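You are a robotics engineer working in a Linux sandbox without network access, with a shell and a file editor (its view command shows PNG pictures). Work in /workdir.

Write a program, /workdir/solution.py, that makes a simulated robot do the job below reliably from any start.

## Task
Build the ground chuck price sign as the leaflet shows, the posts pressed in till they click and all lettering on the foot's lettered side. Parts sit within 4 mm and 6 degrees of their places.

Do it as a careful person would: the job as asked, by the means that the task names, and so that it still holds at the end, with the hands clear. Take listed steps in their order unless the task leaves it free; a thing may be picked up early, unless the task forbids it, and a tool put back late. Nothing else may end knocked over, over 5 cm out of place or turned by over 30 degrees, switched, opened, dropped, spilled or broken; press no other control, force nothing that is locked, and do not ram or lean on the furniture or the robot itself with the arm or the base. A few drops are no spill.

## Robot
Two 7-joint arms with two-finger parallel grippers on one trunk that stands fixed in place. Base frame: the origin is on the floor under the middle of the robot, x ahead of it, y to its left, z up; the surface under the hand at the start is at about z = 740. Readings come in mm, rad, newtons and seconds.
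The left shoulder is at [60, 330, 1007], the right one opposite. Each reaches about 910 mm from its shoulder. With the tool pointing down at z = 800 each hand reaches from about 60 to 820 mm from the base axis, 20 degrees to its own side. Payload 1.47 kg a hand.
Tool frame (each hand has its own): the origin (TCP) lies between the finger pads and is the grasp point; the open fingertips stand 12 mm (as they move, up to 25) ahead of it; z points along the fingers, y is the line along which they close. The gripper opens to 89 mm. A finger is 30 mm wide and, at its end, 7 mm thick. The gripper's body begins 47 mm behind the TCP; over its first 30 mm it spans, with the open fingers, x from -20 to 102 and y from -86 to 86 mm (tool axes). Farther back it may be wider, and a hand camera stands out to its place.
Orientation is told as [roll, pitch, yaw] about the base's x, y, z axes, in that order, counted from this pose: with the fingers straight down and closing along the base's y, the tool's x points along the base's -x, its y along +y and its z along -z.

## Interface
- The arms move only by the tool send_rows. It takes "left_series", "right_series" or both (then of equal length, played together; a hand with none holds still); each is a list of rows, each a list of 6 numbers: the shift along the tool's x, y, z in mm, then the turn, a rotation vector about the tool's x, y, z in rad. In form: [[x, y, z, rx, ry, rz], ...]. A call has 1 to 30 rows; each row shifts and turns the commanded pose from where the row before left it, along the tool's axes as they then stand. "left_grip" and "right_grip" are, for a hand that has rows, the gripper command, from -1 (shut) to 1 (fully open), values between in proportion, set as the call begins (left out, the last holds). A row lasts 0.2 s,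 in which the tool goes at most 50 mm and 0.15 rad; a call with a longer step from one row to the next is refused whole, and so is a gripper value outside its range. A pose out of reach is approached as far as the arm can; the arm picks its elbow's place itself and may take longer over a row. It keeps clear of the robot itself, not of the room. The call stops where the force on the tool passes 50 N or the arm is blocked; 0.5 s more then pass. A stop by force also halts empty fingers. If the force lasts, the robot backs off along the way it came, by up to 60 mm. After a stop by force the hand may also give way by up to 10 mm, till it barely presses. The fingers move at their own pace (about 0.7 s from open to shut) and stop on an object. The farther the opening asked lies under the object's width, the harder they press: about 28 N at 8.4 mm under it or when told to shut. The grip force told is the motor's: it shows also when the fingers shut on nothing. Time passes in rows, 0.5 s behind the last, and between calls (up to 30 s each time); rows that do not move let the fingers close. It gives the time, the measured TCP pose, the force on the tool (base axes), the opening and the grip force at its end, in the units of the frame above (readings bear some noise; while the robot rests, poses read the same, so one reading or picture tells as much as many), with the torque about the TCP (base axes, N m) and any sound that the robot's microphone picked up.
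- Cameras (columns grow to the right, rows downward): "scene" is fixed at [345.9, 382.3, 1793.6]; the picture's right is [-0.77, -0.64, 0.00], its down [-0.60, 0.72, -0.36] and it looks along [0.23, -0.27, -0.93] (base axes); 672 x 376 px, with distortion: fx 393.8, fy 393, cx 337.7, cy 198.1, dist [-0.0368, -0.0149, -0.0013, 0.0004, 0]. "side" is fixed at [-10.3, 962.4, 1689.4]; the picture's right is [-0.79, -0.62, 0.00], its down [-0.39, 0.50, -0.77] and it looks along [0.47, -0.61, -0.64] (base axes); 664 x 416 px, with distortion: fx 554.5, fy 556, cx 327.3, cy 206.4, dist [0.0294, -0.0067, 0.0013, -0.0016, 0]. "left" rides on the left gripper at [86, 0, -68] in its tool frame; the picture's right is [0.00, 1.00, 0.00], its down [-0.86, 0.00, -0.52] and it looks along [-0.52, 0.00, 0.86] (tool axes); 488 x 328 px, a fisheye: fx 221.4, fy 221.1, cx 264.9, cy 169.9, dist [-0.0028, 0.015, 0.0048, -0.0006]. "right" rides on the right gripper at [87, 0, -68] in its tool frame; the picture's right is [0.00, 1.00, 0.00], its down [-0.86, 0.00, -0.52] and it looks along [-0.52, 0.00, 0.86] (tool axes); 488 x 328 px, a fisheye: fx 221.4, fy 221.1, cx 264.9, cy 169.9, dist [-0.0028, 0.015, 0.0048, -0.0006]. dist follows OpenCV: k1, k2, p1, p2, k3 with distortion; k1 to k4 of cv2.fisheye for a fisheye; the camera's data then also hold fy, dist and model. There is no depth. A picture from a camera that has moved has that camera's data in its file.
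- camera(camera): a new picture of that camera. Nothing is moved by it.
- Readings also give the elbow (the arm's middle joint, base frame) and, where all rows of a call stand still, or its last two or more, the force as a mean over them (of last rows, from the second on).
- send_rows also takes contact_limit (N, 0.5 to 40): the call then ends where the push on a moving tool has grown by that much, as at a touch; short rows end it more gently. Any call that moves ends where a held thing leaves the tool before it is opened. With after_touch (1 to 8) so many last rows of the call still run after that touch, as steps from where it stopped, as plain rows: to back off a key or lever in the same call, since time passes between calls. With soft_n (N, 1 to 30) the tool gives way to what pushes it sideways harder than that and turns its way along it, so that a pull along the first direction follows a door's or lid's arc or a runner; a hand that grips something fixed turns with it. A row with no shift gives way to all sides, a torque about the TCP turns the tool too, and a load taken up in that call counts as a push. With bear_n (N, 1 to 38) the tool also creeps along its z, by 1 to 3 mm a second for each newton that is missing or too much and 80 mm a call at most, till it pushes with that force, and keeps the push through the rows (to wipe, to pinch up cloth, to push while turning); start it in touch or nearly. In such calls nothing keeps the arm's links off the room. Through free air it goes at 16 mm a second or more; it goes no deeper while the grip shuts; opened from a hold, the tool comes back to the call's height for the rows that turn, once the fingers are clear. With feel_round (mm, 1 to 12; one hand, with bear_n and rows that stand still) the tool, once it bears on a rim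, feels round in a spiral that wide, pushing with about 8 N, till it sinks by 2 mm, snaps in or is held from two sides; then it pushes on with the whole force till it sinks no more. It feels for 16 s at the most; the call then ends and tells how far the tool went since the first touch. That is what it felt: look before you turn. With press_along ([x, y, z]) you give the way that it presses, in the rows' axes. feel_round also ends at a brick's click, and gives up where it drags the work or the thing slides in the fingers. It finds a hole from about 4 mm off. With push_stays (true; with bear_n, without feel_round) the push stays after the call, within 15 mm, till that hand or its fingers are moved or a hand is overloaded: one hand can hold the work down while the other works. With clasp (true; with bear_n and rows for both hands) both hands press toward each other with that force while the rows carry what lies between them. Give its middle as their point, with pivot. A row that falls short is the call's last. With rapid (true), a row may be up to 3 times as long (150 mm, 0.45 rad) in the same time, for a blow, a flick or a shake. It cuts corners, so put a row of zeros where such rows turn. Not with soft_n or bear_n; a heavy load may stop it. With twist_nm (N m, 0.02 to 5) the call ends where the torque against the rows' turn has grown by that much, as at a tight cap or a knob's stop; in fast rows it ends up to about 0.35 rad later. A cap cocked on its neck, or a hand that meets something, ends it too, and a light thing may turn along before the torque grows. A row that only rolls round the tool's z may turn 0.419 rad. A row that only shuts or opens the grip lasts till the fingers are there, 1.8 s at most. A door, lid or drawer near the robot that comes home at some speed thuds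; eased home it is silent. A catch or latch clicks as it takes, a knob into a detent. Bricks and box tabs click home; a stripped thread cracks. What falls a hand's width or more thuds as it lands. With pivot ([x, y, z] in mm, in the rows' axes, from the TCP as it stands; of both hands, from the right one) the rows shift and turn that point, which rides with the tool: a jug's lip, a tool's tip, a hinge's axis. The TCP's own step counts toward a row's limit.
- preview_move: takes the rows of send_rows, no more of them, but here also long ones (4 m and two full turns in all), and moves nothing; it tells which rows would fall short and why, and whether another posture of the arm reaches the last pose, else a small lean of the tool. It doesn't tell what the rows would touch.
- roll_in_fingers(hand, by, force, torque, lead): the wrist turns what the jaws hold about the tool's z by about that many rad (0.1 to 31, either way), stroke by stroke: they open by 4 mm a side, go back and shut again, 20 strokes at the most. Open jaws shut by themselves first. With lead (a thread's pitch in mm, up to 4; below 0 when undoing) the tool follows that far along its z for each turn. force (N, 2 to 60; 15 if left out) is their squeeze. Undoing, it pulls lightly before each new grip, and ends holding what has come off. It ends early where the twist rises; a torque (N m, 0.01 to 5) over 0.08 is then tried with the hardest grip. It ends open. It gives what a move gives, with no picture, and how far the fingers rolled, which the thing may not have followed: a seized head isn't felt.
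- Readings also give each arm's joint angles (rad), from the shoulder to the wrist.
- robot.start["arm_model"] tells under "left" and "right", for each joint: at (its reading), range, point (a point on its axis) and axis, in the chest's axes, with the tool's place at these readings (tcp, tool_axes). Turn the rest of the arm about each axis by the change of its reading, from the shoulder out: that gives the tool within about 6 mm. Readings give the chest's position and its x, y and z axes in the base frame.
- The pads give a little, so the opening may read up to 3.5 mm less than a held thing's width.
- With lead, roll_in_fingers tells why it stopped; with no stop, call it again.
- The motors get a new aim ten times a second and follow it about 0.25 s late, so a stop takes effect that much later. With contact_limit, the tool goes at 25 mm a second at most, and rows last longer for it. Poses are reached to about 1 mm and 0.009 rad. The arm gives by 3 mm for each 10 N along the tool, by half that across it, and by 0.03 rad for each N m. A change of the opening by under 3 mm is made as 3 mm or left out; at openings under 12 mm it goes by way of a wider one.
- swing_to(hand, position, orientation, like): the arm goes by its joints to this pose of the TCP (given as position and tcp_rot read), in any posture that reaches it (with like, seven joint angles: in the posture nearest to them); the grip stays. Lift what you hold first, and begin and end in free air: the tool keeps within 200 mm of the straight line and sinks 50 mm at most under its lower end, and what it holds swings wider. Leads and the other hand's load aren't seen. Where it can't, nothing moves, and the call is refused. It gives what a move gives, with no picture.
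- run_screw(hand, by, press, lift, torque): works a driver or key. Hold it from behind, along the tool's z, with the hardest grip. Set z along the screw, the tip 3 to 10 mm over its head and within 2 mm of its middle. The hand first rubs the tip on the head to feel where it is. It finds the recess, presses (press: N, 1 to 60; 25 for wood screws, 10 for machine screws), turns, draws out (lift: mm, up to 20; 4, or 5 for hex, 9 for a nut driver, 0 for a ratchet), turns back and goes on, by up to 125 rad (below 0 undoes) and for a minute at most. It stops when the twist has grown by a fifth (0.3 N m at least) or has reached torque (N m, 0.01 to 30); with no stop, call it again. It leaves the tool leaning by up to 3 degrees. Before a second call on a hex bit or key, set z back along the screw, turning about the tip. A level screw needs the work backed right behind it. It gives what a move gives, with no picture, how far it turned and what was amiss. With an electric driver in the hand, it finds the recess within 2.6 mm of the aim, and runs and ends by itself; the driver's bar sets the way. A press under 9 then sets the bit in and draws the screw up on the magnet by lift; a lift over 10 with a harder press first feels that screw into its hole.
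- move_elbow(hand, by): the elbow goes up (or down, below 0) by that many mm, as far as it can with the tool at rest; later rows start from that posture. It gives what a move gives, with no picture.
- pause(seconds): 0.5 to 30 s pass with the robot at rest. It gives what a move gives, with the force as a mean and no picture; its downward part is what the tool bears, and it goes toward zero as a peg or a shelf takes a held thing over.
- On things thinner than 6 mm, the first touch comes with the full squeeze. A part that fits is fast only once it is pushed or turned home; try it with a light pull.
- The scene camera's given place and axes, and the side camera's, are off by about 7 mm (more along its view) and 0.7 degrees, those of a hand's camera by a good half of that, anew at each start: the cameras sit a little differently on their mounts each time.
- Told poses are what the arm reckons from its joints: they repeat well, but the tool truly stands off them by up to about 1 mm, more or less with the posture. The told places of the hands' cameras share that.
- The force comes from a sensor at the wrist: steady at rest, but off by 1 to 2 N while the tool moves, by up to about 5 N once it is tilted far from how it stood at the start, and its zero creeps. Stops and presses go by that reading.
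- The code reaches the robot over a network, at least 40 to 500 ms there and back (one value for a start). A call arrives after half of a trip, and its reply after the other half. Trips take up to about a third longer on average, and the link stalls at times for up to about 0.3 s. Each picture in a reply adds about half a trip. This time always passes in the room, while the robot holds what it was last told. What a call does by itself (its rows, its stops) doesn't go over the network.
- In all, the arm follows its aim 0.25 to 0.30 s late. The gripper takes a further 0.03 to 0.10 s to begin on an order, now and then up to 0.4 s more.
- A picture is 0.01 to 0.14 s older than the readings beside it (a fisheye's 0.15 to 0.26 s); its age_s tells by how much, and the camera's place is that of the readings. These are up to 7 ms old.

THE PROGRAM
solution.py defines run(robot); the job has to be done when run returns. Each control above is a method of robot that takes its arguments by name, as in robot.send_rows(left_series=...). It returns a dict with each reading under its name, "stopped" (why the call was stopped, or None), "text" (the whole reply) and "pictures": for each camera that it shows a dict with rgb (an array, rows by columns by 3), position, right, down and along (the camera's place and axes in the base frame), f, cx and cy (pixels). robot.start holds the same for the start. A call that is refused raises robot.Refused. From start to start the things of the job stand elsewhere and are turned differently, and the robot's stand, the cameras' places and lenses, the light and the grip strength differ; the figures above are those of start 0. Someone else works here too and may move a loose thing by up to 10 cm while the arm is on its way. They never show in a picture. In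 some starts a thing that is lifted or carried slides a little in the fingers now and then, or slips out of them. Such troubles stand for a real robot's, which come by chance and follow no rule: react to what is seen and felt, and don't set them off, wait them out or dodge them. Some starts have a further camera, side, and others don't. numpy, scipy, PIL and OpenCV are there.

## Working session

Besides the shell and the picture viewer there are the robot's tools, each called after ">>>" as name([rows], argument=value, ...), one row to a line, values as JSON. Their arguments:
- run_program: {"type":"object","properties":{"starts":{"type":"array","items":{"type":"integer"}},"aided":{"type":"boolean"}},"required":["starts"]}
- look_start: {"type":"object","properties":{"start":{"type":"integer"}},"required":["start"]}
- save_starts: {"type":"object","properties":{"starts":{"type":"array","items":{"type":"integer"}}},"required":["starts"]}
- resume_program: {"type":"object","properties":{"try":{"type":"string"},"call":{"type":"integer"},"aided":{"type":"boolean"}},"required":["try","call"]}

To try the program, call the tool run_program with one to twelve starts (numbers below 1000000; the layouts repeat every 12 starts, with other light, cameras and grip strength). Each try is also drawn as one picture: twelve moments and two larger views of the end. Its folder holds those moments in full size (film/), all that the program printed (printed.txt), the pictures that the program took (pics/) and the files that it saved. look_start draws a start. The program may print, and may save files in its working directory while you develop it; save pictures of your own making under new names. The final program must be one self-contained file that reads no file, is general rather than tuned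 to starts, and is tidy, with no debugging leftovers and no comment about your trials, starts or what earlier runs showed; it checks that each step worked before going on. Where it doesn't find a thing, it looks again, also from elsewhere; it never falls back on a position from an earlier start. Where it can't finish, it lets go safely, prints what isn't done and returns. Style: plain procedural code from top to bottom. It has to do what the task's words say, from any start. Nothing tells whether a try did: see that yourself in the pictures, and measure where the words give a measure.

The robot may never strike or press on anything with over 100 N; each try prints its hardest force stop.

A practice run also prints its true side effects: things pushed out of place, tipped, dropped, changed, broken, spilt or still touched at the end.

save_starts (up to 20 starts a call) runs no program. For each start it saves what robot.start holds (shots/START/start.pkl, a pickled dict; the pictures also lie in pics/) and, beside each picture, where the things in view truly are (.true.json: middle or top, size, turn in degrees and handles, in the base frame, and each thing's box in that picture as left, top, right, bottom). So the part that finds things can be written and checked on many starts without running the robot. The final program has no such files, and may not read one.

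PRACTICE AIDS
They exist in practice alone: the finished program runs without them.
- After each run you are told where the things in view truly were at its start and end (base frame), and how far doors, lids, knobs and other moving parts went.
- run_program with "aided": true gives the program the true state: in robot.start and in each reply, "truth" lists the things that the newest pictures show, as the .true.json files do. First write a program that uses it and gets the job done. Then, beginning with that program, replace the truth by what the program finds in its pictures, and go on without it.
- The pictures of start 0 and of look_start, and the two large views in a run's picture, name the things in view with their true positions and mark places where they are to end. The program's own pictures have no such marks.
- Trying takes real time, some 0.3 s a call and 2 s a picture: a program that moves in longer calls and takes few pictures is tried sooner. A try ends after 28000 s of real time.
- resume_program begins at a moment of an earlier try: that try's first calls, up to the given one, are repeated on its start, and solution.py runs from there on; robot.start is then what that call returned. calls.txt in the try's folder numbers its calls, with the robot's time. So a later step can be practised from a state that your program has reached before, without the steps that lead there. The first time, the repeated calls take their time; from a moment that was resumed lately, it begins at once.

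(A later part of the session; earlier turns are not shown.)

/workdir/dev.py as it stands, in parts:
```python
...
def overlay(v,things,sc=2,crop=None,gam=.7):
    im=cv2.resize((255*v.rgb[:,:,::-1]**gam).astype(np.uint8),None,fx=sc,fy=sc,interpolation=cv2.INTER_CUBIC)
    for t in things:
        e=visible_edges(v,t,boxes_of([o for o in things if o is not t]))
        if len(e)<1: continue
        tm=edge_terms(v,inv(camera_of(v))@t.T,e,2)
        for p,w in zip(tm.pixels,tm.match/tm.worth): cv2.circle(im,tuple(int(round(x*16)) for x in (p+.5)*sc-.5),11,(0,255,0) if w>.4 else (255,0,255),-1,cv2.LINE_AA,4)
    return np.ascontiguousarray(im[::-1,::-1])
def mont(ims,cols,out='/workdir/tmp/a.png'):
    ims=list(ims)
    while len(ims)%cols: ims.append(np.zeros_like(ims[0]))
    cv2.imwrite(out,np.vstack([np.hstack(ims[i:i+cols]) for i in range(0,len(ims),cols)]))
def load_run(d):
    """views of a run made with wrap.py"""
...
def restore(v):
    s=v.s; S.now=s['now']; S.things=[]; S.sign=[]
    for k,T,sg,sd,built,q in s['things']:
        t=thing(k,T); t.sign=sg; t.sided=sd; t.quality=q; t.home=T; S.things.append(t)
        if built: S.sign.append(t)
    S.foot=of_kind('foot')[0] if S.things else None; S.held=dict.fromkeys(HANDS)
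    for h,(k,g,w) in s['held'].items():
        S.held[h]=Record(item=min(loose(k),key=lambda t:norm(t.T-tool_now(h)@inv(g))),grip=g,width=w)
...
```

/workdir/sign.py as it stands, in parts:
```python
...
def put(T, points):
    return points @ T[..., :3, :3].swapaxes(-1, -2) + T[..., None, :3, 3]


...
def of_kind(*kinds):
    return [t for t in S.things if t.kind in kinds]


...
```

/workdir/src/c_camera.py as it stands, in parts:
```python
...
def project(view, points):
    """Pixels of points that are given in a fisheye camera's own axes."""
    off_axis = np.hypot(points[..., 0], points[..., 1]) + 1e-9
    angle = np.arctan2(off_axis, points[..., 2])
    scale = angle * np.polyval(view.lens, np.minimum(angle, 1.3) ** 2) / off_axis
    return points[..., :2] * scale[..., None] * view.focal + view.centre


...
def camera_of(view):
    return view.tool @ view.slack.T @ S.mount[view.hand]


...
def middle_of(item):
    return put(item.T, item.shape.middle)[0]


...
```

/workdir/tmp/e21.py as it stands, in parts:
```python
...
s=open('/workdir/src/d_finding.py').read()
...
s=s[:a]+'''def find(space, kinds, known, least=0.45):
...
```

>>> run_program(starts=[61,38,44,36], aided=true)

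```text
start 61: the program ran to its end; ended at 3121 s after 1797 calls; force stops 0; side effects: none; picture: runs/026_start61/film.png
truly, at the start (base frame, mm): price rail middle [688.0, 382.0, 751.0], turned 100.0 degrees; dollar tile middle [400.0, -152.0, 746.0], turned -87.0 degrees; figure three tile middle [681.0, -311.0, 746.0], turned 5.0 degrees; point tile middle [465.0, 12.0, 746.0], turned 100.0 degrees; figure nine tile middle [403.0, -106.0, 746.0], turned 119.0 degrees; figure eight tile middle [886.0, -245.0, 746.0], turned 137.0 degrees; ground chuck panel middle [606.0, 301.0, 774.0], turned -93.0 degrees; cross bar middle [746.0, 345.0, 755.0], turned -90.0 degrees; offer flag middle [727.0, -96.0, 777.0], turned -73.0 degrees; grooved post middle [738.0, -235.0, 828.0], turned -90.0 degrees; grooved post middle [738.0, -295.0, 828.0], turned -90.0 degrees; figure four tile middle [528.0, -298.0, 781.0], turned -90.0 degrees; tile holder middle [528.0, -330.0, 750.0], turned -90.0 degrees; figure six tile middle [528.0, -426.0, 780.0], turned -90.0 degrees; figure seven tile middle [633.0, -298.0, 781.0], turned -90.0 degrees; ground round panel middle [508.0, 330.0, 774.0], turned -90.0 degrees
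truly, at the end (base frame, mm): price rail middle [608.0, -1.0, 787.0], turned -90.0 degrees; dollar tile middle [609.0, 78.0, 818.0], turned -90.0 degrees; figure three tile middle [609.0, 39.0, 818.0], turned -90.0 degrees; point tile middle [609.0, -1.0, 818.0], turned -90.0 degrees; figure nine tile middle [609.0, -39.0, 818.0], turned -90.0 degrees; figure eight tile middle [609.0, -79.0, 818.0], turned -90.0 degrees; ground chuck panel middle [608.0, -1.0, 876.0], turned -90.0 degrees; cross bar middle [608.0, 0.0, 918.0], turned -90.0 degrees; offer flag middle [609.0, 1.0, 949.0], turned -90.0 degrees; grooved post middle [608.0, 115.0, 835.0], turned 90.0 degrees; grooved post middle [608.0, -115.0, 835.0], turned -90.0 degrees; figure six tile middle [528.0, -425.0, 780.0], turned -89.0 degrees; ground round panel middle [508.0, 330.0, 774.0], turned -90.0 degrees; panel holder middle [508.0, 330.0, 748.0], turned -90.0 degrees; figure four tile middle [528.0, -298.0, 781.0], turned -90.0 degrees; tile holder middle [528.0, -330.0, 750.0], turned -90.0 degrees
inject post [ 706. -240. 1018.]
Setback: the post slipped out of the right hand.
Setback: the post is not in its seat.
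inject panel [ 616.   -2. 1008.]
Setback: the panel slipped out of the left hand.
Setback: the panel is not in its seat.
inject flag [ 617.   -1. 1027.]
Setback: the flag slipped out of the right hand.
Setback: the flag is not in its seat.
Setback: the flag has moved.
Setback: the flag has moved.
Setback: the flag has moved.
Setback: the flag is not where it was.
Setback: the flag is not where it was.
Setback: the flag has moved.
Setback: the flag is not where it was.
Setback: the flag has moved.
The sign is built.
calls 1797 pics 369 real 1993 cpu 325 built 12

start 38: the program ran to its end; ended at 1871 s after 1098 calls; force stops 0; side effects: none; picture: runs/026_start38/film.png
truly, at the start (base frame, mm): price rail middle [676.0, 472.0, 751.0], turned -90.0 degrees; dollar tile middle [819.0, -206.0, 746.0], turned 147.0 degrees; figure three tile middle [625.0, -403.0, 772.0], turned 59.0 degrees; point tile middle [580.0, -252.0, 746.0], turned -167.0 degrees; figure nine tile middle [558.0, -439.0, 746.0], turned 47.0 degrees; figure eight tile middle [421.0, -7.0, 746.0], turned 179.0 degrees; ground chuck panel middle [599.0, 466.0, 774.0], turned -83.0 degrees; cross bar middle [735.0, 459.0, 755.0], turned -95.0 degrees; offer flag middle [742.0, 101.0, 777.0], turned -116.0 degrees; grooved post middle [732.0, -136.0, 828.0], turned -94.0 degrees; grooved post middle [728.0, -196.0, 828.0], turned -94.0 degrees; figure four tile middle [528.0, -198.0, 781.0], turned -90.0 degrees; tile holder middle [528.0, -230.0, 750.0], turned -90.0 degrees; figure six tile middle [528.0, -326.0, 780.0], turned -90.0 degrees; figure seven tile middle [633.0, -198.0, 781.0], turned -90.0 degrees; ground round panel middle [508.0, 430.0, 774.0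], turned -90.0 degrees
truly, at the end (base frame, mm): price rail middle [608.0, 101.0, 787.0], turned -90.0 degrees; dollar tile middle [609.0, 178.0, 818.0], turned -90.0 degrees; figure three tile middle [608.0, 139.0, 818.0], turned -90.0 degrees; point tile middle [608.0, 100.0, 818.0], turned -90.0 degrees; figure nine tile middle [609.0, 61.0, 818.0], turned -90.0 degrees; figure eight tile middle [609.0, 22.0, 818.0], turned -90.0 degrees; ground chuck panel middle [608.0, 101.0, 876.0], turned -90.0 degrees; cross bar middle [607.0, 101.0, 918.0], turned -90.0 degrees; offer flag middle [607.0, 100.0, 949.0], turned -90.0 degrees; grooved post middle [608.0, 215.0, 835.0], turned -90.0 degrees; grooved post middle [608.0, -15.0, 835.0], turned -90.0 degrees; ground round panel middle [509.0, 431.0, 774.0], turned -90.0 degrees; panel holder middle [509.0, 431.0, 748.0], turned -90.0 degrees; figure six tile middle [528.0, -326.0, 780.0], turned -90.0 degrees; panel holder middle [598.0, 466.0, 748.0], turned -83.0 degrees
inject post [ 609.  195. 1006.]
Setback: the post slipped out of the right hand.
Setback: the post is not in its seat.
Setback: the tile slipped out of the right hand.
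inject flag [741.  98. 876.]
Setback: the flag slipped out of the left hand.
Setback: the flag has moved.
Setback: the flag has moved.
Setback: the flag has moved.
The sign is built.
calls 1098 pics 225 real 1182 cpu 157 built 12

start 44: the program ran to its end; ended at 1363 s after 833 calls; force stops 0; side effects: none; picture: runs/026_start44/film.png
truly, at the start (base frame, mm): price rail middle [671.0, 350.0, 751.0], turned -85.0 degrees; dollar tile middle [449.0, -221.0, 746.0], turned -23.0 degrees; figure three tile middle [608.0, -460.0, 746.0], turned 121.0 degrees; point tile middle [886.0, -160.0, 746.0], turned 22.0 degrees; figure nine tile middle [481.0, 90.0, 746.0], turned 146.0 degrees; figure eight tile middle [467.0, -319.0, 754.0], turned 64.0 degrees; ground chuck panel middle [592.0, 390.0, 774.0], turned -97.0 degrees; cross bar middle [765.0, 381.0, 755.0], turned 97.0 degrees; offer flag middle [755.0, 64.0, 777.0], turned -65.0 degrees; grooved post middle [724.0, -158.0, 828.0], turned -96.0 degrees; grooved post middle [718.0, -217.0, 828.0], turned -96.0 degrees; figure four tile middle [528.0, -248.0, 781.0], turned -90.0 degrees; tile holder middle [528.0, -280.0, 750.0], turned -90.0 degrees; figure seven tile middle [633.0, -248.0, 781.0], turned -90.0 degrees; figure six tile middle [528.0, -376.0, 780.0], turned -90.0 degrees; ground round panel middle [508.0, 380.0, 774.0], turned -90.0 degrees
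truly, at the end (base frame, mm): price rail middle [608.0, 50.0, 787.0], turned -90.0 degrees; dollar tile middle [609.0, 128.0, 818.0], turned -90.0 degrees; figure three tile middle [609.0, 89.0, 818.0], turned -90.0 degrees; point tile middle [609.0, 50.0, 818.0], turned -90.0 degrees; figure nine tile middle [608.0, 11.0, 818.0], turned -90.0 degrees; figure eight tile middle [609.0, -28.0, 818.0], turned -90.0 degrees; ground chuck panel middle [608.0, 50.0, 876.0], turned -90.0 degrees; cross bar middle [608.0, 50.0, 918.0], turned 90.0 degrees; offer flag middle [608.0, 50.0, 949.0], turned -90.0 degrees; grooved post middle [608.0, 165.0, 835.0], turned -90.0 degrees; grooved post middle [608.0, -65.0, 835.0], turned -90.0 degrees; ground round panel middle [508.0, 380.0, 774.0], turned -90.0 degrees; figure six tile middle [528.0, -376.0, 780.0], turned -90.0 degrees; panel holder middle [508.0, 380.0, 748.0], turned -90.0 degrees; panel holder middle [591.0, 390.0, 748.0], turned -97.0 degrees
inject post [708. -59. 965.]
Setback: the post slipped out of the right hand.
Setback: the post is not in its seat.
The sign is built.
calls 833 pics 169 real 907 cpu 113 built 12

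start 36: the program ran to its end; ended at 4281 s after 2039 calls; force stops 0; side effects: none; picture: runs/026_start36/film.png
truly, at the start (base frame, mm): price rail middle [663.0, 366.0, 751.0], turned 91.0 degrees; dollar tile middle [381.0, -215.0, 746.0], turned 12.0 degrees; figure three tile middle [586.0, -316.0, 746.0], turned -175.0 degrees; point tile middle [588.0, -197.0, 772.0], turned -106.0 degrees; figure nine tile middle [710.0, 24.0, 746.0], turned -95.0 degrees; figure eight tile middle [730.0, -96.0, 746.0], turned 175.0 degrees; ground chuck panel middle [594.0, 387.0, 774.0], turned -87.0 degrees; cross bar middle [733.0, 433.0, 755.0], turned -88.0 degrees; offer flag middle [725.0, 142.0, 777.0], turned -111.0 degrees; grooved post middle [817.0, -51.0, 828.0], turned -82.0 degrees; grooved post middle [825.0, -110.0, 828.0], turned -82.0 degrees; ground round panel middle [508.0, 430.0, 774.0], turned -90.0 degrees; figure four tile middle [528.0, -198.0, 781.0], turned -90.0 degrees; panel holder middle [508.0, 430.0, 748.0], turned -90.0 degrees; panel holder middle [594.0, 387.0, 748.0], turned -87.0 degrees; tile holder middle [528.0, -230.0, 750.0], turned -90.0 degrees
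truly, at the end (base frame, mm): price rail middle [608.0, 100.0, 787.0], turned -90.0 degrees; dollar tile middle [609.0, 177.0, 818.0], turned -90.0 degrees; figure three tile middle [609.0, 138.0, 818.0], turned -90.0 degrees; point tile middle [609.0, 100.0, 818.0], turned -90.0 degrees; figure nine tile middle [609.0, 60.0, 818.0], turned -90.0 degrees; figure eight tile middle [608.0, 21.0, 818.0], turned -90.0 degrees; ground chuck panel middle [608.0, 99.0, 876.0], turned -90.0 degrees; cross bar middle [608.0, 100.0, 918.0], turned -90.0 degrees; offer flag middle [721.0, 144.0, 777.0], turned -111.0 degrees; grooved post middle [608.0, 215.0, 835.0], turned -90.0 degrees; grooved post middle [608.0, -15.0, 835.0], turned -90.0 degrees; ground round panel middle [508.0, 430.0, 774.0], turned -90.0 degrees; panel holder middle [508.0, 430.0, 748.0], turned -90.0 degrees; figure six tile middle [528.0, -326.0, 780.0], turned -90.0 degrees; panel holder middle [594.0, 387.0, 748.0], turned -87.0 degrees
inject post [ 701.  105. 1008.]
Setback: the post slipped out of the right hand.
Setback: the post is not in its seat.
Setback: the post has moved.
Setback: the flag is not where it was.
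Setback: the flag has moved.
Setback: the flag has moved.
Setback: the flag has moved.
Setback: the flag has moved.
Setback: the flag has moved.
Setback: the flag has moved.
Setback: the flag has moved.
Setback: the flag may not lie as it seems to.
Setback: the flag has moved.
Setback: the flag has moved.
Setback: the flag has moved.
Setback: the flag has moved.
Setback: the flag has moved.
Setback: the flag has moved.
Setback: the flag is not where it was.
Setback: the flag is not where it was.
Setback: the flag has moved.
Setback: the flag has moved.
Setback: the flag is not where it was.
Not done: flag
calls 2039 pics 434 real 2550 cpu 379 built 11
```

```bash
cd /workdir && cp tmp/final_v2.py solution.py && md5sum solution.py runs/023_start1200/solution.py; d=$(ls -d runs/*_start61 | tail -1); echo $d; ./lg $(basename $d) | grep -v '^ *@' | awk '/INJECT/{g=1} g' | awk '/^> put_in/{h=1} h' | grep -E '^ *(#|<|>)' | head -52 | cut -c1-130
```

```text
54fb25561569da60dde9c3f75e8bbf4c  solution.py
54fb25561569da60dde9c3f75e8bbf4c  runs/023_start1200/solution.py
runs/026_start61
> put_in right {cost=0.81 spare=14.00}
 # 206 swing r [602. -142.4 869.1] F [-0.2 -0.5 -1.3] gap 24.1 dq0.02 
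 # 207 swing r [599.8 -57.5 885.4] F [0. -0.5 -1.4] gap 24.1 dq0.01 
 # 208 swing r [595.5 26.6 919.1] F [-0.3 -0.6 -1.4] gap 24.1 dq0.01 
 # 209 swing r [584.3 115.1 972.2] F [-0.2 -0.4 -1.4] gap 24.1 dq0.01 
 # 210 swing r [584.2 114.9 902.1] F [-0.3 -0.8 -1.6] gap 24.1 dq0.01 
 # 211 swing l [413.1 515.2 1021.2] F [0.2 0.7 0.2] gap 88.8 dq0.00 
 # 212 swing l [517.6 440.4 984.6] F [0.4 0.8 0.4] gap 88.8 dq0.06 
 # 213 swing l [599. 340. 931.4] F [0.3 0.8 0.] gap 88.8 dq0.04 
 # 214 swing l [646.3 222.3 865.] F [0.4 0.3 0.1] gap 88.8 dq0.00 
 < watch True cpu0.1
 < measure_sign 0.69 cpu0.0
 < measure_held 0.67 cpu0.2
 # 218 send_ r [584.2 115.1 901.9] F [0.1 -0.7 -1.6] gap 24.1 n1 
 # 219 send_ r [583.4 114.7 870.7] F [-0.1 -0.5 -1.5] gap 24.1 n7 contact_limit=8 
 < measure_sign 0.69 cpu0.0
 < measure_held 0.68 cpu0.1
 # 223 send_ r [583.1 113.3 868.] F [-0.1 -0.5 -1.4] gap 24.1 n1 contact_limit=8 
 # 224 send_ r [583.9 115.3 840.1] F [0.2 -0.7 -0.1] gap 24.1 n7 contact_limit=8 stopped in row 7 (right hand): the force on the t
 # 225 send_ r [583.7 113.7 840.2] F [0. -0.6 -0.1] gap 38.4 n1 
 # 226 send_ r [583.5 114.2 901.3] F [0.1 -0.7 -0.5] gap 38.4 n3 
 # 227 send_ r [533.2 113.8 933.5] F [-0.1 -0.5 0.2] gap 38.4 n12 contact_limit=12 
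< put_in None cpu0.6
> check_seat
 < measure_sign 0.69 cpu0.0
< check_seat None cpu0.1
> press_home <post [608.24 113.61 834.5] q0.66>
 # 231 send_ l [646. 223.1 865.] F [0.4 0.5 0.] gap 0.0 n1 
 # 232 swing l [645.8 223. 1014.4] F [0.4 0.5 -0.2] gap 0.0 dq0.01 
 # 233 swing l [608.7 113.4 979.2] F [0.2 0.8 -0.1] gap 0.0 dq0.01 
 # 234 send_ l [607.5 113.6 979.6] F [0.2 0.7 0.] gap 0.0 n1 
 # 235 send_ l [608.8 113.6 940.7] F [0.4 0.5 0.7] gap 0.0 n10 contact_limit=4 stopped in row 10 (left hand): the force on the too
 # 236 send_ l [612.5 111.9 940.1] F [0.1 0.6 20.6] gap 0.0 n10 bear_n=20 
 # 237 send_ l [610.3 112.9 939.] F [-9.2 3.7 29.7] gap 0.0 n10 bear_n=29 heard: snap
 # 238 send_ l [608.8 113.7 957.] F [0.2 0.6 -0.1] gap 0.0 n3 
 # 239 send_ l [610.5 113.1 979.6] F [0.1 0.6 0.] gap 0.0 n1 
< press_home None <post [608.24 113.61 834.5] q0.66> cpu0.4
# 240 swing l [517.2 419.1 1040.] F [0.1 0.5 0.] gap 0.0 dq0.11 
# 241 swing l [300.6 559.5 1040.] F [0.4 0.6 -0.1] gap 0.0 dq0.00 
# 242 swing r [539.9 -59.3 1267.2] F [0.1 -0.4 0.] gap 38.4 dq0.02 
# 243 swing r [506.8 -432.1 1142.6] F [0.1 -0.2 -0.5] gap 38.4 dq0.01 
# 244 swing r [301.3 -559.2 1040.2] F [0.5 -0.2 -0.2] gap 38.4 dq0.00 
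> examine <post [737.69 -295.27 828.41] q0.61>
 # 245 swing r [730.2 -331.3 1018.] F [0.4 -0.4 -0.5] gap 38.4 dq0.00 
 # 248 swing r [722.2 -314.5 1006.2] F [0.4 -0.6 -0.4] gap 38.4 dq0.01 
 # 249 swing r [717.9 -299.1 1001.] F [0.8 -0.3 -0.5] gap 38.4 dq0.03 
 # 250 swing r [717.6 -283.1 1006.7] F [0.2 -0.2 -0.4] gap 38.4 dq0.02 
 # 251 swing r [721.6 -263.2 1020.4] F [0.4 -0.2 -0.4] gap 38.4 dq0.05 
 < settle 0.62 <post [737.8 -295.4 828.41] q0.62> cpu0.1
< examine None <post [737.8 -295.4 828.41] q0.62> cpu0.6
< plan_pick {cost=0.15 hand=right width=18.00 spare=14.00} <post [737.8 -295.4 828.41] q0.62> cpu1.4
> pick_up <post [737.8 -295.4 828.41] q0.62> {cost=0.15 hand=right width=18.00 spare=14.00}
```

```bash
cd /workdir && md5sum solution.py; grep -n "stock" runs/026_start36/log.txt | grep -v take_stock | sed -E 's/ tile:[0-9.]+//g' | cut -c1-260 | head -8; ./lg 026_start36 | grep -v -E '^ *#' | awk '/examine <flag/{g=1} g' | grep -v -E "stock|ink " | awk '/^ *@ view/{v=v" "$3; next} {if(v!=""){print "   views"v; v=""} print}' | cut -c1-135 | head -62
```

```text
54fb25561569da60dde9c3f75e8bbf4c  solution.py
58: stock foot:0.77 leaflet:0.58 panel:0.48 panel holder:0.69 spare panel:0.86 panel holder:0.77 flag:0.69 flag holder:0.71 bar:0.73 rail:0.85 tile holder:0.81 tile holder:0.75 post holder:0.73 post:0.50 post:0.49
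230: stock foot:0.48 leaflet:0.58 panel:0.48 panel holder:0.69 spare panel:0.86 panel holder:0.77 flag holder:0.71 bar:0.73 rail:0.85 tile holder:0.81 tile holder:0.75 post holder:0.66 post:0.50 flag:0.38
1271: stock foot:0.76 leaflet:0.58 panel holder:0.46 spare panel:0.86 panel holder:0.77 flag holder:0.67 tile holder:0.81 tile holder:0.75 post holder:0.61 post:0.70 post:0.73 rail:0.23 panel:0.34 bar:0.41
1551: stock foot:0.76 leaflet:0.58 panel holder:0.46 spare panel:0.86 panel holder:0.77 flag holder:0.67 tile holder:0.81 tile holder:0.75 post holder:0.61 post:0.70 post:0.73 rail:0.23 panel:0.34 bar:0.41
1585: stock foot:0.76 leaflet:0.58 panel holder:0.46 spare panel:0.86 panel holder:0.77 flag holder:0.67 tile holder:0.81 tile holder:0.75 post holder:0.61 post:0.70 post:0.73 rail:0.23 panel:0.34 bar:0.41
1869: stock foot:0.76 leaflet:0.58 panel holder:0.46 spare panel:0.86 panel holder:0.77 tile holder:0.81 tile holder:0.75 post holder:0.61 post:0.70 post:0.73 rail:0.23 panel:0.34 bar:0.41 flag:0.42 flag holder:0.44
1946: stock foot:0.76 leaflet:0.58 panel holder:0.46 spare panel:0.86 panel holder:0.77 tile holder:0.81 tile holder:0.75 post holder:0.61 post:0.70 post:0.73 rail:0.23 panel:0.34 bar:0.41 flag holder:0.67
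1980: stock foot:0.76 leaflet:0.58 panel holder:0.46 spare panel:0.86 panel holder:0.77 tile holder:0.81 tile holder:0.75 post holder:0.61 post:0.70 post:0.73 rail:0.23 panel:0.34 bar:0.41 flag holder:0.67
> examine <flag [725.04 141.39 776.5] q0.38>
   views 165 166
 < settle 0.09 <flag [725.12 141.38 776.5] q0.14> cpu0.1
   views 167
 < settle 0.13 <flag [725.14 141.48 776.5] q0.16> cpu0.1
< examine SETBACK the flag is not where it was
   views 168 169 170 171 172 173 174 175 176 177 178 179 180 181 182 183
> examine <flag [720.28 138.65 783.08] q0.67>
   views 184 185
 < settle 0.57 <flag [719.41 137.84 782.76] q0.57> cpu0.4
< examine None <flag [719.41 137.84 782.76] q0.57> cpu1.0
 truth offer flag est-true [-1.59 -6.16 5.76] yaw -111.0 tilt 12 est yaw -108.1 tilt 22.9
< plan_pick {cost=1.25 hand=left width=6.00 spare=14.00} <flag [719.41 137.84 782.76] q0.57> cpu0.8
> pick_up <flag [719.41 137.84 782.76] q0.57> {cost=1.25 hand=left width=6.00 spare=14.00}
   views 186
< pick_up SETBACK the flag has moved
> examine <flag [719.41 137.84 782.76] q0.57>
   views 187 188
 < settle 0.58 <flag [718.93 136.96 783.] q0.58> cpu0.4
< examine None <flag [718.93 136.96 783.] q0.58> cpu0.9
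 truth offer flag est-true [-2.07 -7.04 6.] yaw -111.0 tilt 12 est yaw -108.5 tilt 23.0
< plan_pick {cost=1.43 hand=left width=6.00 spare=14.00} <flag [718.93 136.96 783.] q0.58> cpu0.8
> pick_up <flag [718.93 136.96 783.] q0.58> {cost=1.43 hand=left width=6.00 spare=14.00}
   views 189
< pick_up SETBACK the flag has moved
> examine <flag [718.93 136.96 783.] q0.58>
   views 190 191
 < settle 0.53 <flag [720.28 137.7 781.55] q0.53> cpu0.3
< examine None <flag [720.28 137.7 781.55] q0.53> cpu0.8
 truth offer flag est-true [-0.72 -6.3 4.55] yaw -111.0 tilt 12 est yaw -107.8 tilt 23.5
< plan_pick {cost=1.61 hand=left width=6.00 spare=14.00} <flag [720.28 137.7 781.55] q0.53> cpu0.7
> pick_up <flag [720.28 137.7 781.55] q0.53> {cost=1.61 hand=left width=6.00 spare=14.00}
   views 192
< pick_up SETBACK the flag has moved
> examine <flag [720.28 137.7 781.55] q0.53>
   views 193 194
 < settle 0.57 <flag [720.19 137.45 781.72] q0.57> cpu0.4
< examine None <flag [720.19 137.45 781.72] q0.57> cpu0.9
 truth offer flag est-true [-0.81 -6.55 4.72] yaw -111.0 tilt 12 est yaw -108.0 tilt 23.3
< plan_pick {cost=1.72 hand=left width=6.00 spare=14.00} <flag [720.19 137.45 781.72] q0.57> cpu0.8
> pick_up <flag [720.19 137.45 781.72] q0.57> {cost=1.72 hand=left width=6.00 spare=14.00}
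   views 195
< pick_up SETBACK the flag has moved
> examine <flag [720.19 137.45 781.72] q0.57>
   views 196 197
 < settle 0.39 <flag [720.65 138.59 781.02] q0.39> cpu0.3
   views 198
 < settle 0.41 <flag [720.68 138.33 780.61] q0.41> cpu0.4
   views 199
 < settle 0.45 <flag [719.76 138.91 781.54] q0.45> cpu0.5
   views 200
 < settle 0.45 <flag [719.71 139.52 781.32] q0.45> cpu0.5
< examine None <flag [719.71 139.52 781.32] q0.45> cpu2.6
 truth offer flag est-true [-1.29 -4.48 4.32] yaw -111.0 tilt 12 est yaw -110.5 tilt 20.2
< plan_pick {cost=1.00 hand=left width=6.00 spare=14.00} <flag [719.71 139.52 781.32] q0.45> cpu0.8
> pick_up <flag [719.71 139.52 781.32] q0.45> {cost=1.00 hand=left width=6.00 spare=14.00}
   views 201
< pick_up SETBACK the flag has moved
> examine <flag [719.71 139.52 781.32] q0.45>
   views 202 203
 < settle 0.49 <flag [720.18 140.4 781.37] q0.49> cpu0.4
< examine None <flag [720.18 140.4 781.37] q0.49> cpu1.0
```

```bash
cd /workdir && sed -n '/^RESTS/,/^def table_zone/p' src/d_finding.py | head -60; sed -n '/^def stands_raised/,/^def /p;/^def holder_under/,/^def /p;/^def has_room/,/^def /p;/^def find(/,/^def /p' src/*.py; cat tmp/v.py
```

```text
RESTS = {'tile': ((ON_FACE, 0), (UPRIGHT, 0), (UPRIGHT, 9), (ON_SIDE, 0), (ON_HEAD, 0)),
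         'flag': ((UPRIGHT, 9), (UPRIGHT, 0), (ON_FACE, 0)), 'panel': ((UPRIGHT, 8), (UPRIGHT, 0), (ON_FACE, 0)),
         'rail': ((UPRIGHT, 0), (ON_FACE, 0), (ON_HEAD, 0)), 'bar': ((UPRIGHT, 0), (ON_FACE, 0)),
         'post': ((ON_FACE, 0), (ON_SIDE, 0), *product([UPRIGHT], (0, 12, 20, 28, 36))), 'spare panel': ((UPRIGHT, 8),)}
POST_TOPS = TABLE + 150  # a standing post shows by its top, above this height
BEHIND_LEAFLET = box(430, (-100, 250), (0, 300))[None]  # the space whose colours come from the leaflet's drawings
ON_TABLE = (4, 4, 0.01, 1e-4, 1e-4, 0.1)
ANYHOW = (3, 3, 3, 0.1, 0.1, 0.1)


def bits(colours):
    return sum(1 << COLOURS.index(c) for c in colours)


def log_colours(view):
    return np.log(cv2.GaussianBlur(view.rgb, (0, 0), 0.7) + 0.02)


def table_colour(views):
    """The bare table's colour in one camera, as the commonest colour where the table lies."""
    points = np.array(list(product(range(300, 800, 20), range(-500, 500, 20), [TABLE])))
    values = []
    for view in views:
        pixels = project(view, put(inv(camera_of(view)), points))
        values.append(sample(log_colours(view), pixels[in_picture(view, pixels)]))
    return np.median(np.concatenate(values), 0)


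def looks_as_before(view):
    """For each pixel whether it looks as on the first tour, if that took a picture from the same place."""
    camera, now = camera_of(view), log_colours(view)
    for first in S.first_views:
        if first is not view and first.hand == view.hand and norm(step_between(first.tool, view.tool) / np.repeat([8, 0.04], 3)) < 1:
            rays = pixel_rays(view, np.indices(now.shape[1::-1]).T) @ camera[:3, :3].T
            points = camera[:3, 3] + rays * (camera[2, 3] - TABLE) / np.maximum(-rays[..., 2:], 0.3)
            then = sample(log_colours(first), project(first, put(inv(camera_of(first)), points)))
            then += np.median(now - then, (0, 1))
            return np.maximum(now - cv2.dilate(then, None), cv2.erode(then, None) - now).max(-1) < 0.17
    return np.zeros(now.shape[:2], bool)


def labels_of(view):
    """For each pixel the colours it may be, and whether its line of sight misses the robot, as bits."""
    if view.labels is None:
        r, g, b = np.moveaxis(log_colours(view) - S.table_colour[view.hand], -1, 0)
        warm, cool = r - g, b - g
        plain = (abs(warm + 0.15) < 0.2) & (cool > 0.15) & (cool < 0.45)
        tests = [(abs(warm) < 0.085) & (abs(cool) < 0.15) & (r > -0.75), (r < -0.68) & (abs(warm) < 0.35) & (cool > -0.25),
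                 plain & (r > -1.15) & (r < 0.1), plain & (r > -0.15), (cool < -0.3) & (warm < 0.06),
                 (warm > 0.16) & (warm < 0.68) & (cool < -0.1), (warm > 0.5) & (cool > -0.3), warm < -0.45, looks_as_before(view)]
        height, width = r.shape
        pixels = np.mgrid[1.5:width:4, 1.5:height:4].T
        camera = camera_of(view)
        far = put(camera, 900 * pixel_rays(view, pixels.reshape(-1, 2)))
        coarse = in_picture(view, pixels), ~blocked(camera[:3, 3], far, view.robot, 2.0).reshape(pixels.shape[:2])
        inside, no_robot = (np.kron(mask, np.ones((4, 4), int))[:height, :width] for mask in coarse)
        view.labels = (inside * sum(test << k for k, test in enumerate(np.array(tests + [inside, no_robot], int)))).astype(np.uint16)
    return view.labels


def stands_raised(item):
    return item.T[2, 2] > 0.99 and TABLE + 6 < item.T[2, 3] < TABLE + 11


def heading_of(item):
def holder_under(item, kind):
    return thing(kind, pose([*item.T[:2, 3], TABLE], heading_of(item) * Z))


def best_fit(views, candidates, others, doubt, reaches=(5, 3, 2, 2), frame=UPRIGHT):
def has_room(item, known, overlap=2.5):
    """Whether a thing keeps out of the known things; only a holder may have something in it."""
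    solid = [k for k in known if ('holder' in k.kind) == ('holder' in item.kind) or 'foot' in (k.kind, item.kind)]
    return clearance(boxes_of([item]), boxes_of(solid)) > -overlap


def find(space, kinds, known, least=0.45):
def find(space, kinds, known, least=0.45):
    """The best match in a scanned space for one of these kinds of thing in a resting pose, or None."""
    votes = evidence(space, SHAPES[kinds[0]].colours, known)
    found = [(score, item, (kind, n)) for kind in kinds for n, (rest, height) in enumerate(RESTS.get(kind, [(UPRIGHT, 0)]))
             for score, item in guesses(space, votes, kind, resting(kind, rest, TABLE + height))]
    found.sort(key=lambda guess: -guess[0])
    while found:
        top, leader, _ = found[0]
        here = [norm(middle_of(item) - middle_of(leader)) < 45 for _, item, _ in found]
        best_per_rest = {}
        for (score, item, rest), near in zip(found, here):
            if near and score > 0.6 * top:
                best_per_rest.setdefault(rest, item)
        rivals = list(best_per_rest.values())
        rivals += [thing(t.kind, about_middle(t, FACING_AWAY)) for t in rivals if abs(t.T[2, 2]) < 0.99]
        found = [guess for guess, near in zip(found, here) if not near]
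        best = best_fit(best_views(space.views, leader), rivals, known, ON_TABLE)
        if best.quality > least and has_room(best, known):
            return best
    return None


def unexplained(space, colours):
# v.py run cols scale kinds(or -) idx...   (overlay of the things as known at the next view)
from dev import *
V=load_run(sys.argv[1]); ims=[]
for a in sys.argv[5:]:
    i=int(a); restore(V[i]); S.mount=V[i].s['mount'] or S.mount
    th=[] if sys.argv[4]=='-' else of_kind(*sys.argv[4].split(',')) if sys.argv[4]!='all' else S.things
    im=overlay(V[i],th,float(sys.argv[3])); cv2.putText(im,f'{i} {V[i].hand}',(4,16),0,.55,(0,0,255),2); ims.append(im)
mont(ims,int(sys.argv[2]))
```

```bash
cd /workdir && cat > tmp/fl.py <<'EOF'
from dev import *
run=sys.argv[1]; V=load_run(run); ims=[]
for a in sys.argv[2:]:
    i=int(a); restore(V[i]); v=V[i]
    th=of_kind('flag')
    tr=[t for t in v.s['truth'] or [] if t['name']=='offer flag']
    c=np.array(tr[0]['centre'],float) if tr else middle_of(th[0])
    im=overlay(v,th,3)[::-1,::-1]
    p=(project(v,put(inv(camera_of(v)),c[None]))[0]*3).astype(int)
    im=cv2.copyMakeBorder(np.ascontiguousarray(im),200,200,220,220,0)[p[1]+50:p[1]+350,p[0]:p[0]+440][::-1,::-1].copy()
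    cv2.putText(im,f'{i} {v.hand}',(4,16),0,.55,(0,0,255),2); ims.append(im)
print(tr)
mont(ims,3)
EOF
./py tmp/fl.py 026_start36 165 166 184 186 187 188; sed -n '/^def best_fit/,/^def /p' src/d_finding.py; sed -n '/^def visible_edges/,$p' src/c_camera.py | head -120
```

```text
[{'name': 'offer flag', 'centre': [721.0, 144.0, 777.0], 'size': [104.0, 6.0, 55.0], 'yaw': -111.0, 'tilt': 12, 'foot_top_z': [749.0, 805.0]}]
def best_fit(views, candidates, others, doubt, reaches=(5, 3, 2, 2), frame=UPRIGHT):
    """Fits each candidate on its own and returns the one that matches the views best; in doubt, the first."""
    for item in candidates:
        around = list(others) + ([holder_under(item, 'tile holder')] if stands_raised(item) else [])
        fit(views, [([item], in_own_axes(item, doubt, frame))], around, reaches)
        item.quality *= min(1, 0.3 + colour_share(views, item, around))
    return max(candidates, key=lambda t: (t.quality * (1.06 if t is candidates[0] else 1) - 0.25) * (t.seen + 10))


def has_room(item, known, overlap=2.5):
def visible_edges(view, item, screens):
    """The edge points of a thing that should show in a view: place, direction, and the span of a face beside
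    the edge that is too narrow in the picture for its two edges to be told apart."""
    camera, edges = camera_of(view), item.shape.edges
    edges = edges[in_picture(view, project(view, put(inv(camera) @ item.T, edges[:, :3])))]
    points, along, face_a, face_b, (width_a, width_b, is_rim) = *np.split(edges[:, :12], 4, 1), edges[:, 12:].T
    to_eye = (inv(item.T) @ camera)[:3, 3] - points
    lengthwise, front_a, front_b = ((unit(to_eye) * v).sum(1) for v in (along, face_a, face_b))
    least = 4.5 * norm(to_eye, axis=1) / view.focal[0]
    narrow_a, narrow_b = ((f > 0) & (f * w < least) for f, w in ((front_a, width_a), (front_b, width_b)))
    outline = (front_a > 0) != (front_b > 0)
    crease = (front_a > 0) & (front_b > 0) & ~narrow_a & ~narrow_b
    shown = np.where(is_rim, front_a > 0.45, outline | crease) & (abs(lengthwise) < 0.95)
    span = -(narrow_a * width_a)[:, None] * face_b - (narrow_b * width_b)[:, None] * face_a
    probes = put(item.T, points + np.where(is_rim[:, None], 2.4 * face_a, 0.4 * (face_a + face_b)))[shown]
    eye = camera[:3, 3]
    hidden = blocked(eye, probes, boxes_of([item])) | blocked(eye, probes, screens, 0.3)
    hidden |= blocked(eye, probes, view.robot, 2.0)
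    return np.c_[points, along, span * (1 - is_rim[:, None])][shown][~hidden]


def edge_terms(view, to_camera, edges, reach):
    """Offsets between drawn and seen edges, their weights, and how they change as the points move in camera axes."""
    points, R = put(to_camera, edges[:, :3]), to_camera[:3, :3]
    pixels = project(view, points)
    slopes = np.stack([project(view, points + 0.01 * axis) - pixels for axis in (X, Y, Z)], -1) / 0.01
    tangent = np.einsum('nij,nj->ni', slopes, edges[:, 3:6] @ R.T)
    normals = unit(tangent[:, ::-1] * [1, -1])
    pull = np.einsum('ni,nij->nj', normals, slopes)
    span = (pull @ R * edges[:, 6:9]).sum(1)
    offset, contrast = nearest_edges(view, pixels, normals, reach + 1)
    offset -= np.clip(offset, np.minimum(span, 0), np.maximum(span, 0))
    worth = np.minimum(1, 0.8 * norm(tangent, axis=1))
    strength = worth * np.clip(contrast / 8, 0, 1) ** 2
    return Record(offset=offset, points=points, pixels=pixels, pull=pull, worth=worth, match=strength * np.exp(-offset ** 2),
                  weight=2 * strength / (1 + (4 * offset / reach) ** 2) / (1 + span ** 2 / 2))


def motion_rows(T, terms):
    """How the offsets change as the frame whose pose in camera axes is T shifts and turns along its own axes."""
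    pull = terms.pull @ T[:3, :3]
    return np.c_[pull, np.cross(put(inv(T), terms.points), pull)]


def screens_near(item, eyes, others):
    """Those boxes of other things that may stand between a thing and one of the eyes."""
    boxes = boxes_of([t for t in others if t is not item])
    middle = np.broadcast_to(middle_of(item), (len(eyes), 3))
    sights = rods(middle, np.reshape(eyes, (-1, 3)), norm(item.shape.size) / 2)
    return boxes[clearance(boxes[:, None], sights) < 10] if len(boxes) else boxes


def fit(views, groups, others=(), reaches=(6, 4, 3, 2, 2), slack=(0, 0)):
    """Moves groups of things until their edges lie on the edges in the views, and notes how well each then fits.

    A group is (things, doubt): its things move as one, about the middle of the first, and `doubt` gives how far
    it may be off along and about that thing's axes. The views' poses may shift and turn by `slack`.
    """
    items = [t for things, _ in groups for t in things]
    eyes = [camera_of(v)[:3, 3] for v in views]
    screens = {id(t): screens_near(t, eyes, [o for o in others if all(o is not i for i in items)]) for t in items}
    slacks = {id(v.slack): v.slack for v in views}
    doubts = [d for _, d in groups] + [np.repeat(slack, 3) + 1e-5] * len(slacks)
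    stiffness = 1 / np.concatenate(doubts).astype(float) ** 2
    moved = np.zeros(len(stiffness))
    for reach in reaches:
        H, g = np.diag(stiffness), -stiffness * moved
        for k, (things, _) in enumerate(groups):
            pivot = things[0].T @ pose(things[0].shape.middle)
            for item in things:
                around = np.concatenate([screens[id(item)], boxes_of([t for t in items if t is not item])])
                found = expected = 0.0
                for view in views:
                    n = len(groups) + list(slacks).index(id(view.slack))
                    edges, from_base = visible_edges(view, item, around), inv(camera_of(view))
                    if len(edges) < 3:
                        continue
                    terms = edge_terms(view, from_base @ item.T, edges, reach)
                    J = np.c_[motion_rows(from_base @ pivot, terms), -motion_rows(inv(S.mount[view.hand]), terms)]
                    index = np.r_[6 * k:6 * k + 6, 6 * n:6 * n + 6]
                    H[np.ix_(index, index)] += J.T @ (J * terms.weight[:, None])
                    g[index] += J.T @ (terms.weight * terms.offset)
                    found, expected = found + terms.match.sum(), expected + terms.worth.sum()
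                item.quality, item.seen = found / (expected + 3), expected
        change = np.linalg.solve(H, g)
        moved += change
        for (things, _), d in zip(groups, change.reshape(-1, 6)):
            pivot = things[0].T @ pose(things[0].shape.middle)
            for item in things:
                item.T = pivot @ pose(d[:3], d[3:]) @ inv(pivot) @ item.T
        for give, d in zip(slacks.values(), change.reshape(-1, 6)[len(groups):]):
            give.T = give.T @ pose(d[:3], d[3:])


def finger_outline(gap):
    """Points and directions along the outline of the fingers, as their own camera sees it."""
    g, t = gap / 2, tip(gap) - 1.4
    lines = [([-14.8, g, t - 32], [-14.8, g, t - 3]), ([-11, g, t], [11, g, t]), ([14.8, g + 2.5, t], [14.8, g + 4.5, t]),
             ([15.3, g + 7.3, t - 10], [15.3, g + 7.3, t - 2]), ([15.3, g + 11.6, t - 25], [15.3, g + 11.6, t - 17])]
    lines = np.concatenate([np.array(lines) * [1, side, 1] for side in (-1, 1)])
    return np.array([np.r_[p, unit(b - a), 0, 0, 0] for a, b in lines
                     for p in np.linspace(a, b, max(2, int(norm(b - a) / 2.5)))])


def find_mount(views, gap):
    """Where a camera truly sits on its hand, from the outline of the fingers in several of its views."""
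    blend = Record(**{**vars(views[0]), 'light': np.mean([v.light for v in views], 0)})
    outline, stiffness, results = finger_outline(gap), 1 / np.repeat([5, 0.004], 3) ** 2, []
    for guess in product((-9, -3, 3, 9), repeat=3):
        mount = MOUNT @ pose(guess)
        for reach in (8, 6, 4, 3, 2, 2):
            terms = edge_terms(blend, inv(mount), outline, reach)
            J = -motion_rows(np.eye(4), terms)
            d = np.linalg.solve(np.diag(stiffness) + J.T @ (J * terms.weight[:, None]),
                                J.T @ (terms.weight * terms.offset) - stiffness * step_between(MOUNT, mount))
            mount = mount @ pose(d[:3], d[3:])
        results.append((terms.weight.mean(), mount))
    return max(results, key=lambda r: r[0])[1]
```

View /workdir/tmp/a.png

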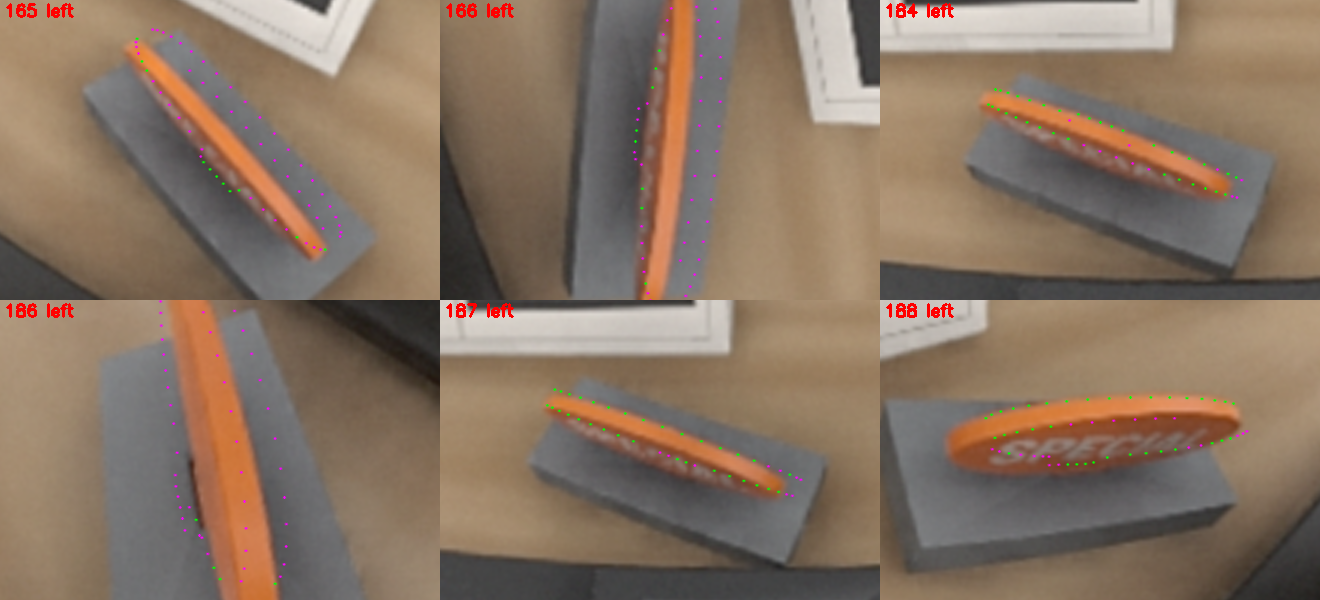

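```bash
cd /workdir; for r in 026_start61 026_start38; do echo == $r; ./lg $r | grep -v -E '^ *#' | awk '/INJECT drop flag/{g=1} g' | grep -E "truth offer|SETBACK|drag|@ view" | awk '/^ *@ view/{v=$3; next} {print v, $0}' | cut -c1-105 | head -24; done
```

```text
== 026_start61
 < put_in SETBACK the flag slipped out of the right hand
193 < check_seat SETBACK the flag is not in its seat
257  truth offer flag est-true [11.34 -8.85 13.08] yaw -111.0 tilt 105 est yaw 70.1 tilt 144.4
258 < pick_up SETBACK the flag has moved
262  truth offer flag est-true [6.29 -10.61 14.03] yaw -111.0 tilt 105 est yaw 69.0 tilt 144.8
263 < pick_up SETBACK the flag has moved
265  truth offer flag est-true [6.41 -10.24 16.5] yaw -111.0 tilt 105 est yaw -112.7 tilt 25.9
266 < pick_up SETBACK the flag has moved
269 < examine SETBACK the flag is not where it was
288 < examine SETBACK the flag is not where it was
326  truth offer flag est-true [8.58 -8.07 15.05] yaw -111.0 tilt 105 est yaw 76.2 tilt 152.2
327 < pick_up SETBACK the flag has moved
330 < examine SETBACK the flag is not where it was
349  truth offer flag est-true [-11.1 -3. 13.79] yaw -111.0 tilt 105 est yaw -109.0 tilt 28.7
350 < pick_up SETBACK the flag has moved
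355  truth offer flag est-true [-8.07 -5.11 6.29] yaw -111.0 tilt 105 est yaw 75.0 tilt 134.1
355 > drag <flag [665.93 84.89 758.29] q0.33>
355 < drag None <flag [699.67 210.43 758.29] q0.33> cpu2.2
357  truth offer flag est-true [-0.69 -0.61 -0.] yaw -111.0 tilt 90 est yaw -111.0 tilt 90.0
360  truth offer flag est-true [-1.06 0.32 2.03] yaw -124.0 tilt 86 est yaw -124.3 tilt 86.3
362  truth offer flag est-true [-0.12 -0.66 -0.76] yaw -90.0 tilt 1 est yaw -89.8 tilt 1.0
364  truth offer flag est-true [-0.03 -0.45 0.72] yaw -90.0 tilt 0 est yaw -89.8 tilt 0.1
== 026_start38
 < show SETBACK the flag slipped out of the left hand
199  truth offer flag est-true [-1.37 1.09 -0.49] yaw -116.0 tilt 12 est yaw -116.7 tilt 0.2
200 < pick_up SETBACK the flag has moved
205  truth offer flag est-true [-1.16 0.83 -0.5] yaw -116.0 tilt 12 est yaw -116.7 tilt 0.6
206 < pick_up SETBACK the flag has moved
209  truth offer flag est-true [-1.4 0.78 -0.49] yaw -116.0 tilt 12 est yaw -116.7 tilt 0.7
210 < pick_up SETBACK the flag has moved
213  truth offer flag est-true [-1.62 0.75 -0.49] yaw -116.0 tilt 12 est yaw -116.6 tilt 0.9
216  truth offer flag est-true [0.07 -0.17 0.42] yaw -153.0 tilt 49 est yaw -153.4 tilt 49.0
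218  truth offer flag est-true [0.91 -0.01 -1.04] yaw -90.0 tilt 0 est yaw -89.9 tilt 0.6
220  truth offer flag est-true [0.33 -0.27 -1.46] yaw -90.0 tilt 0 est yaw -90.0 tilt 0.3
```

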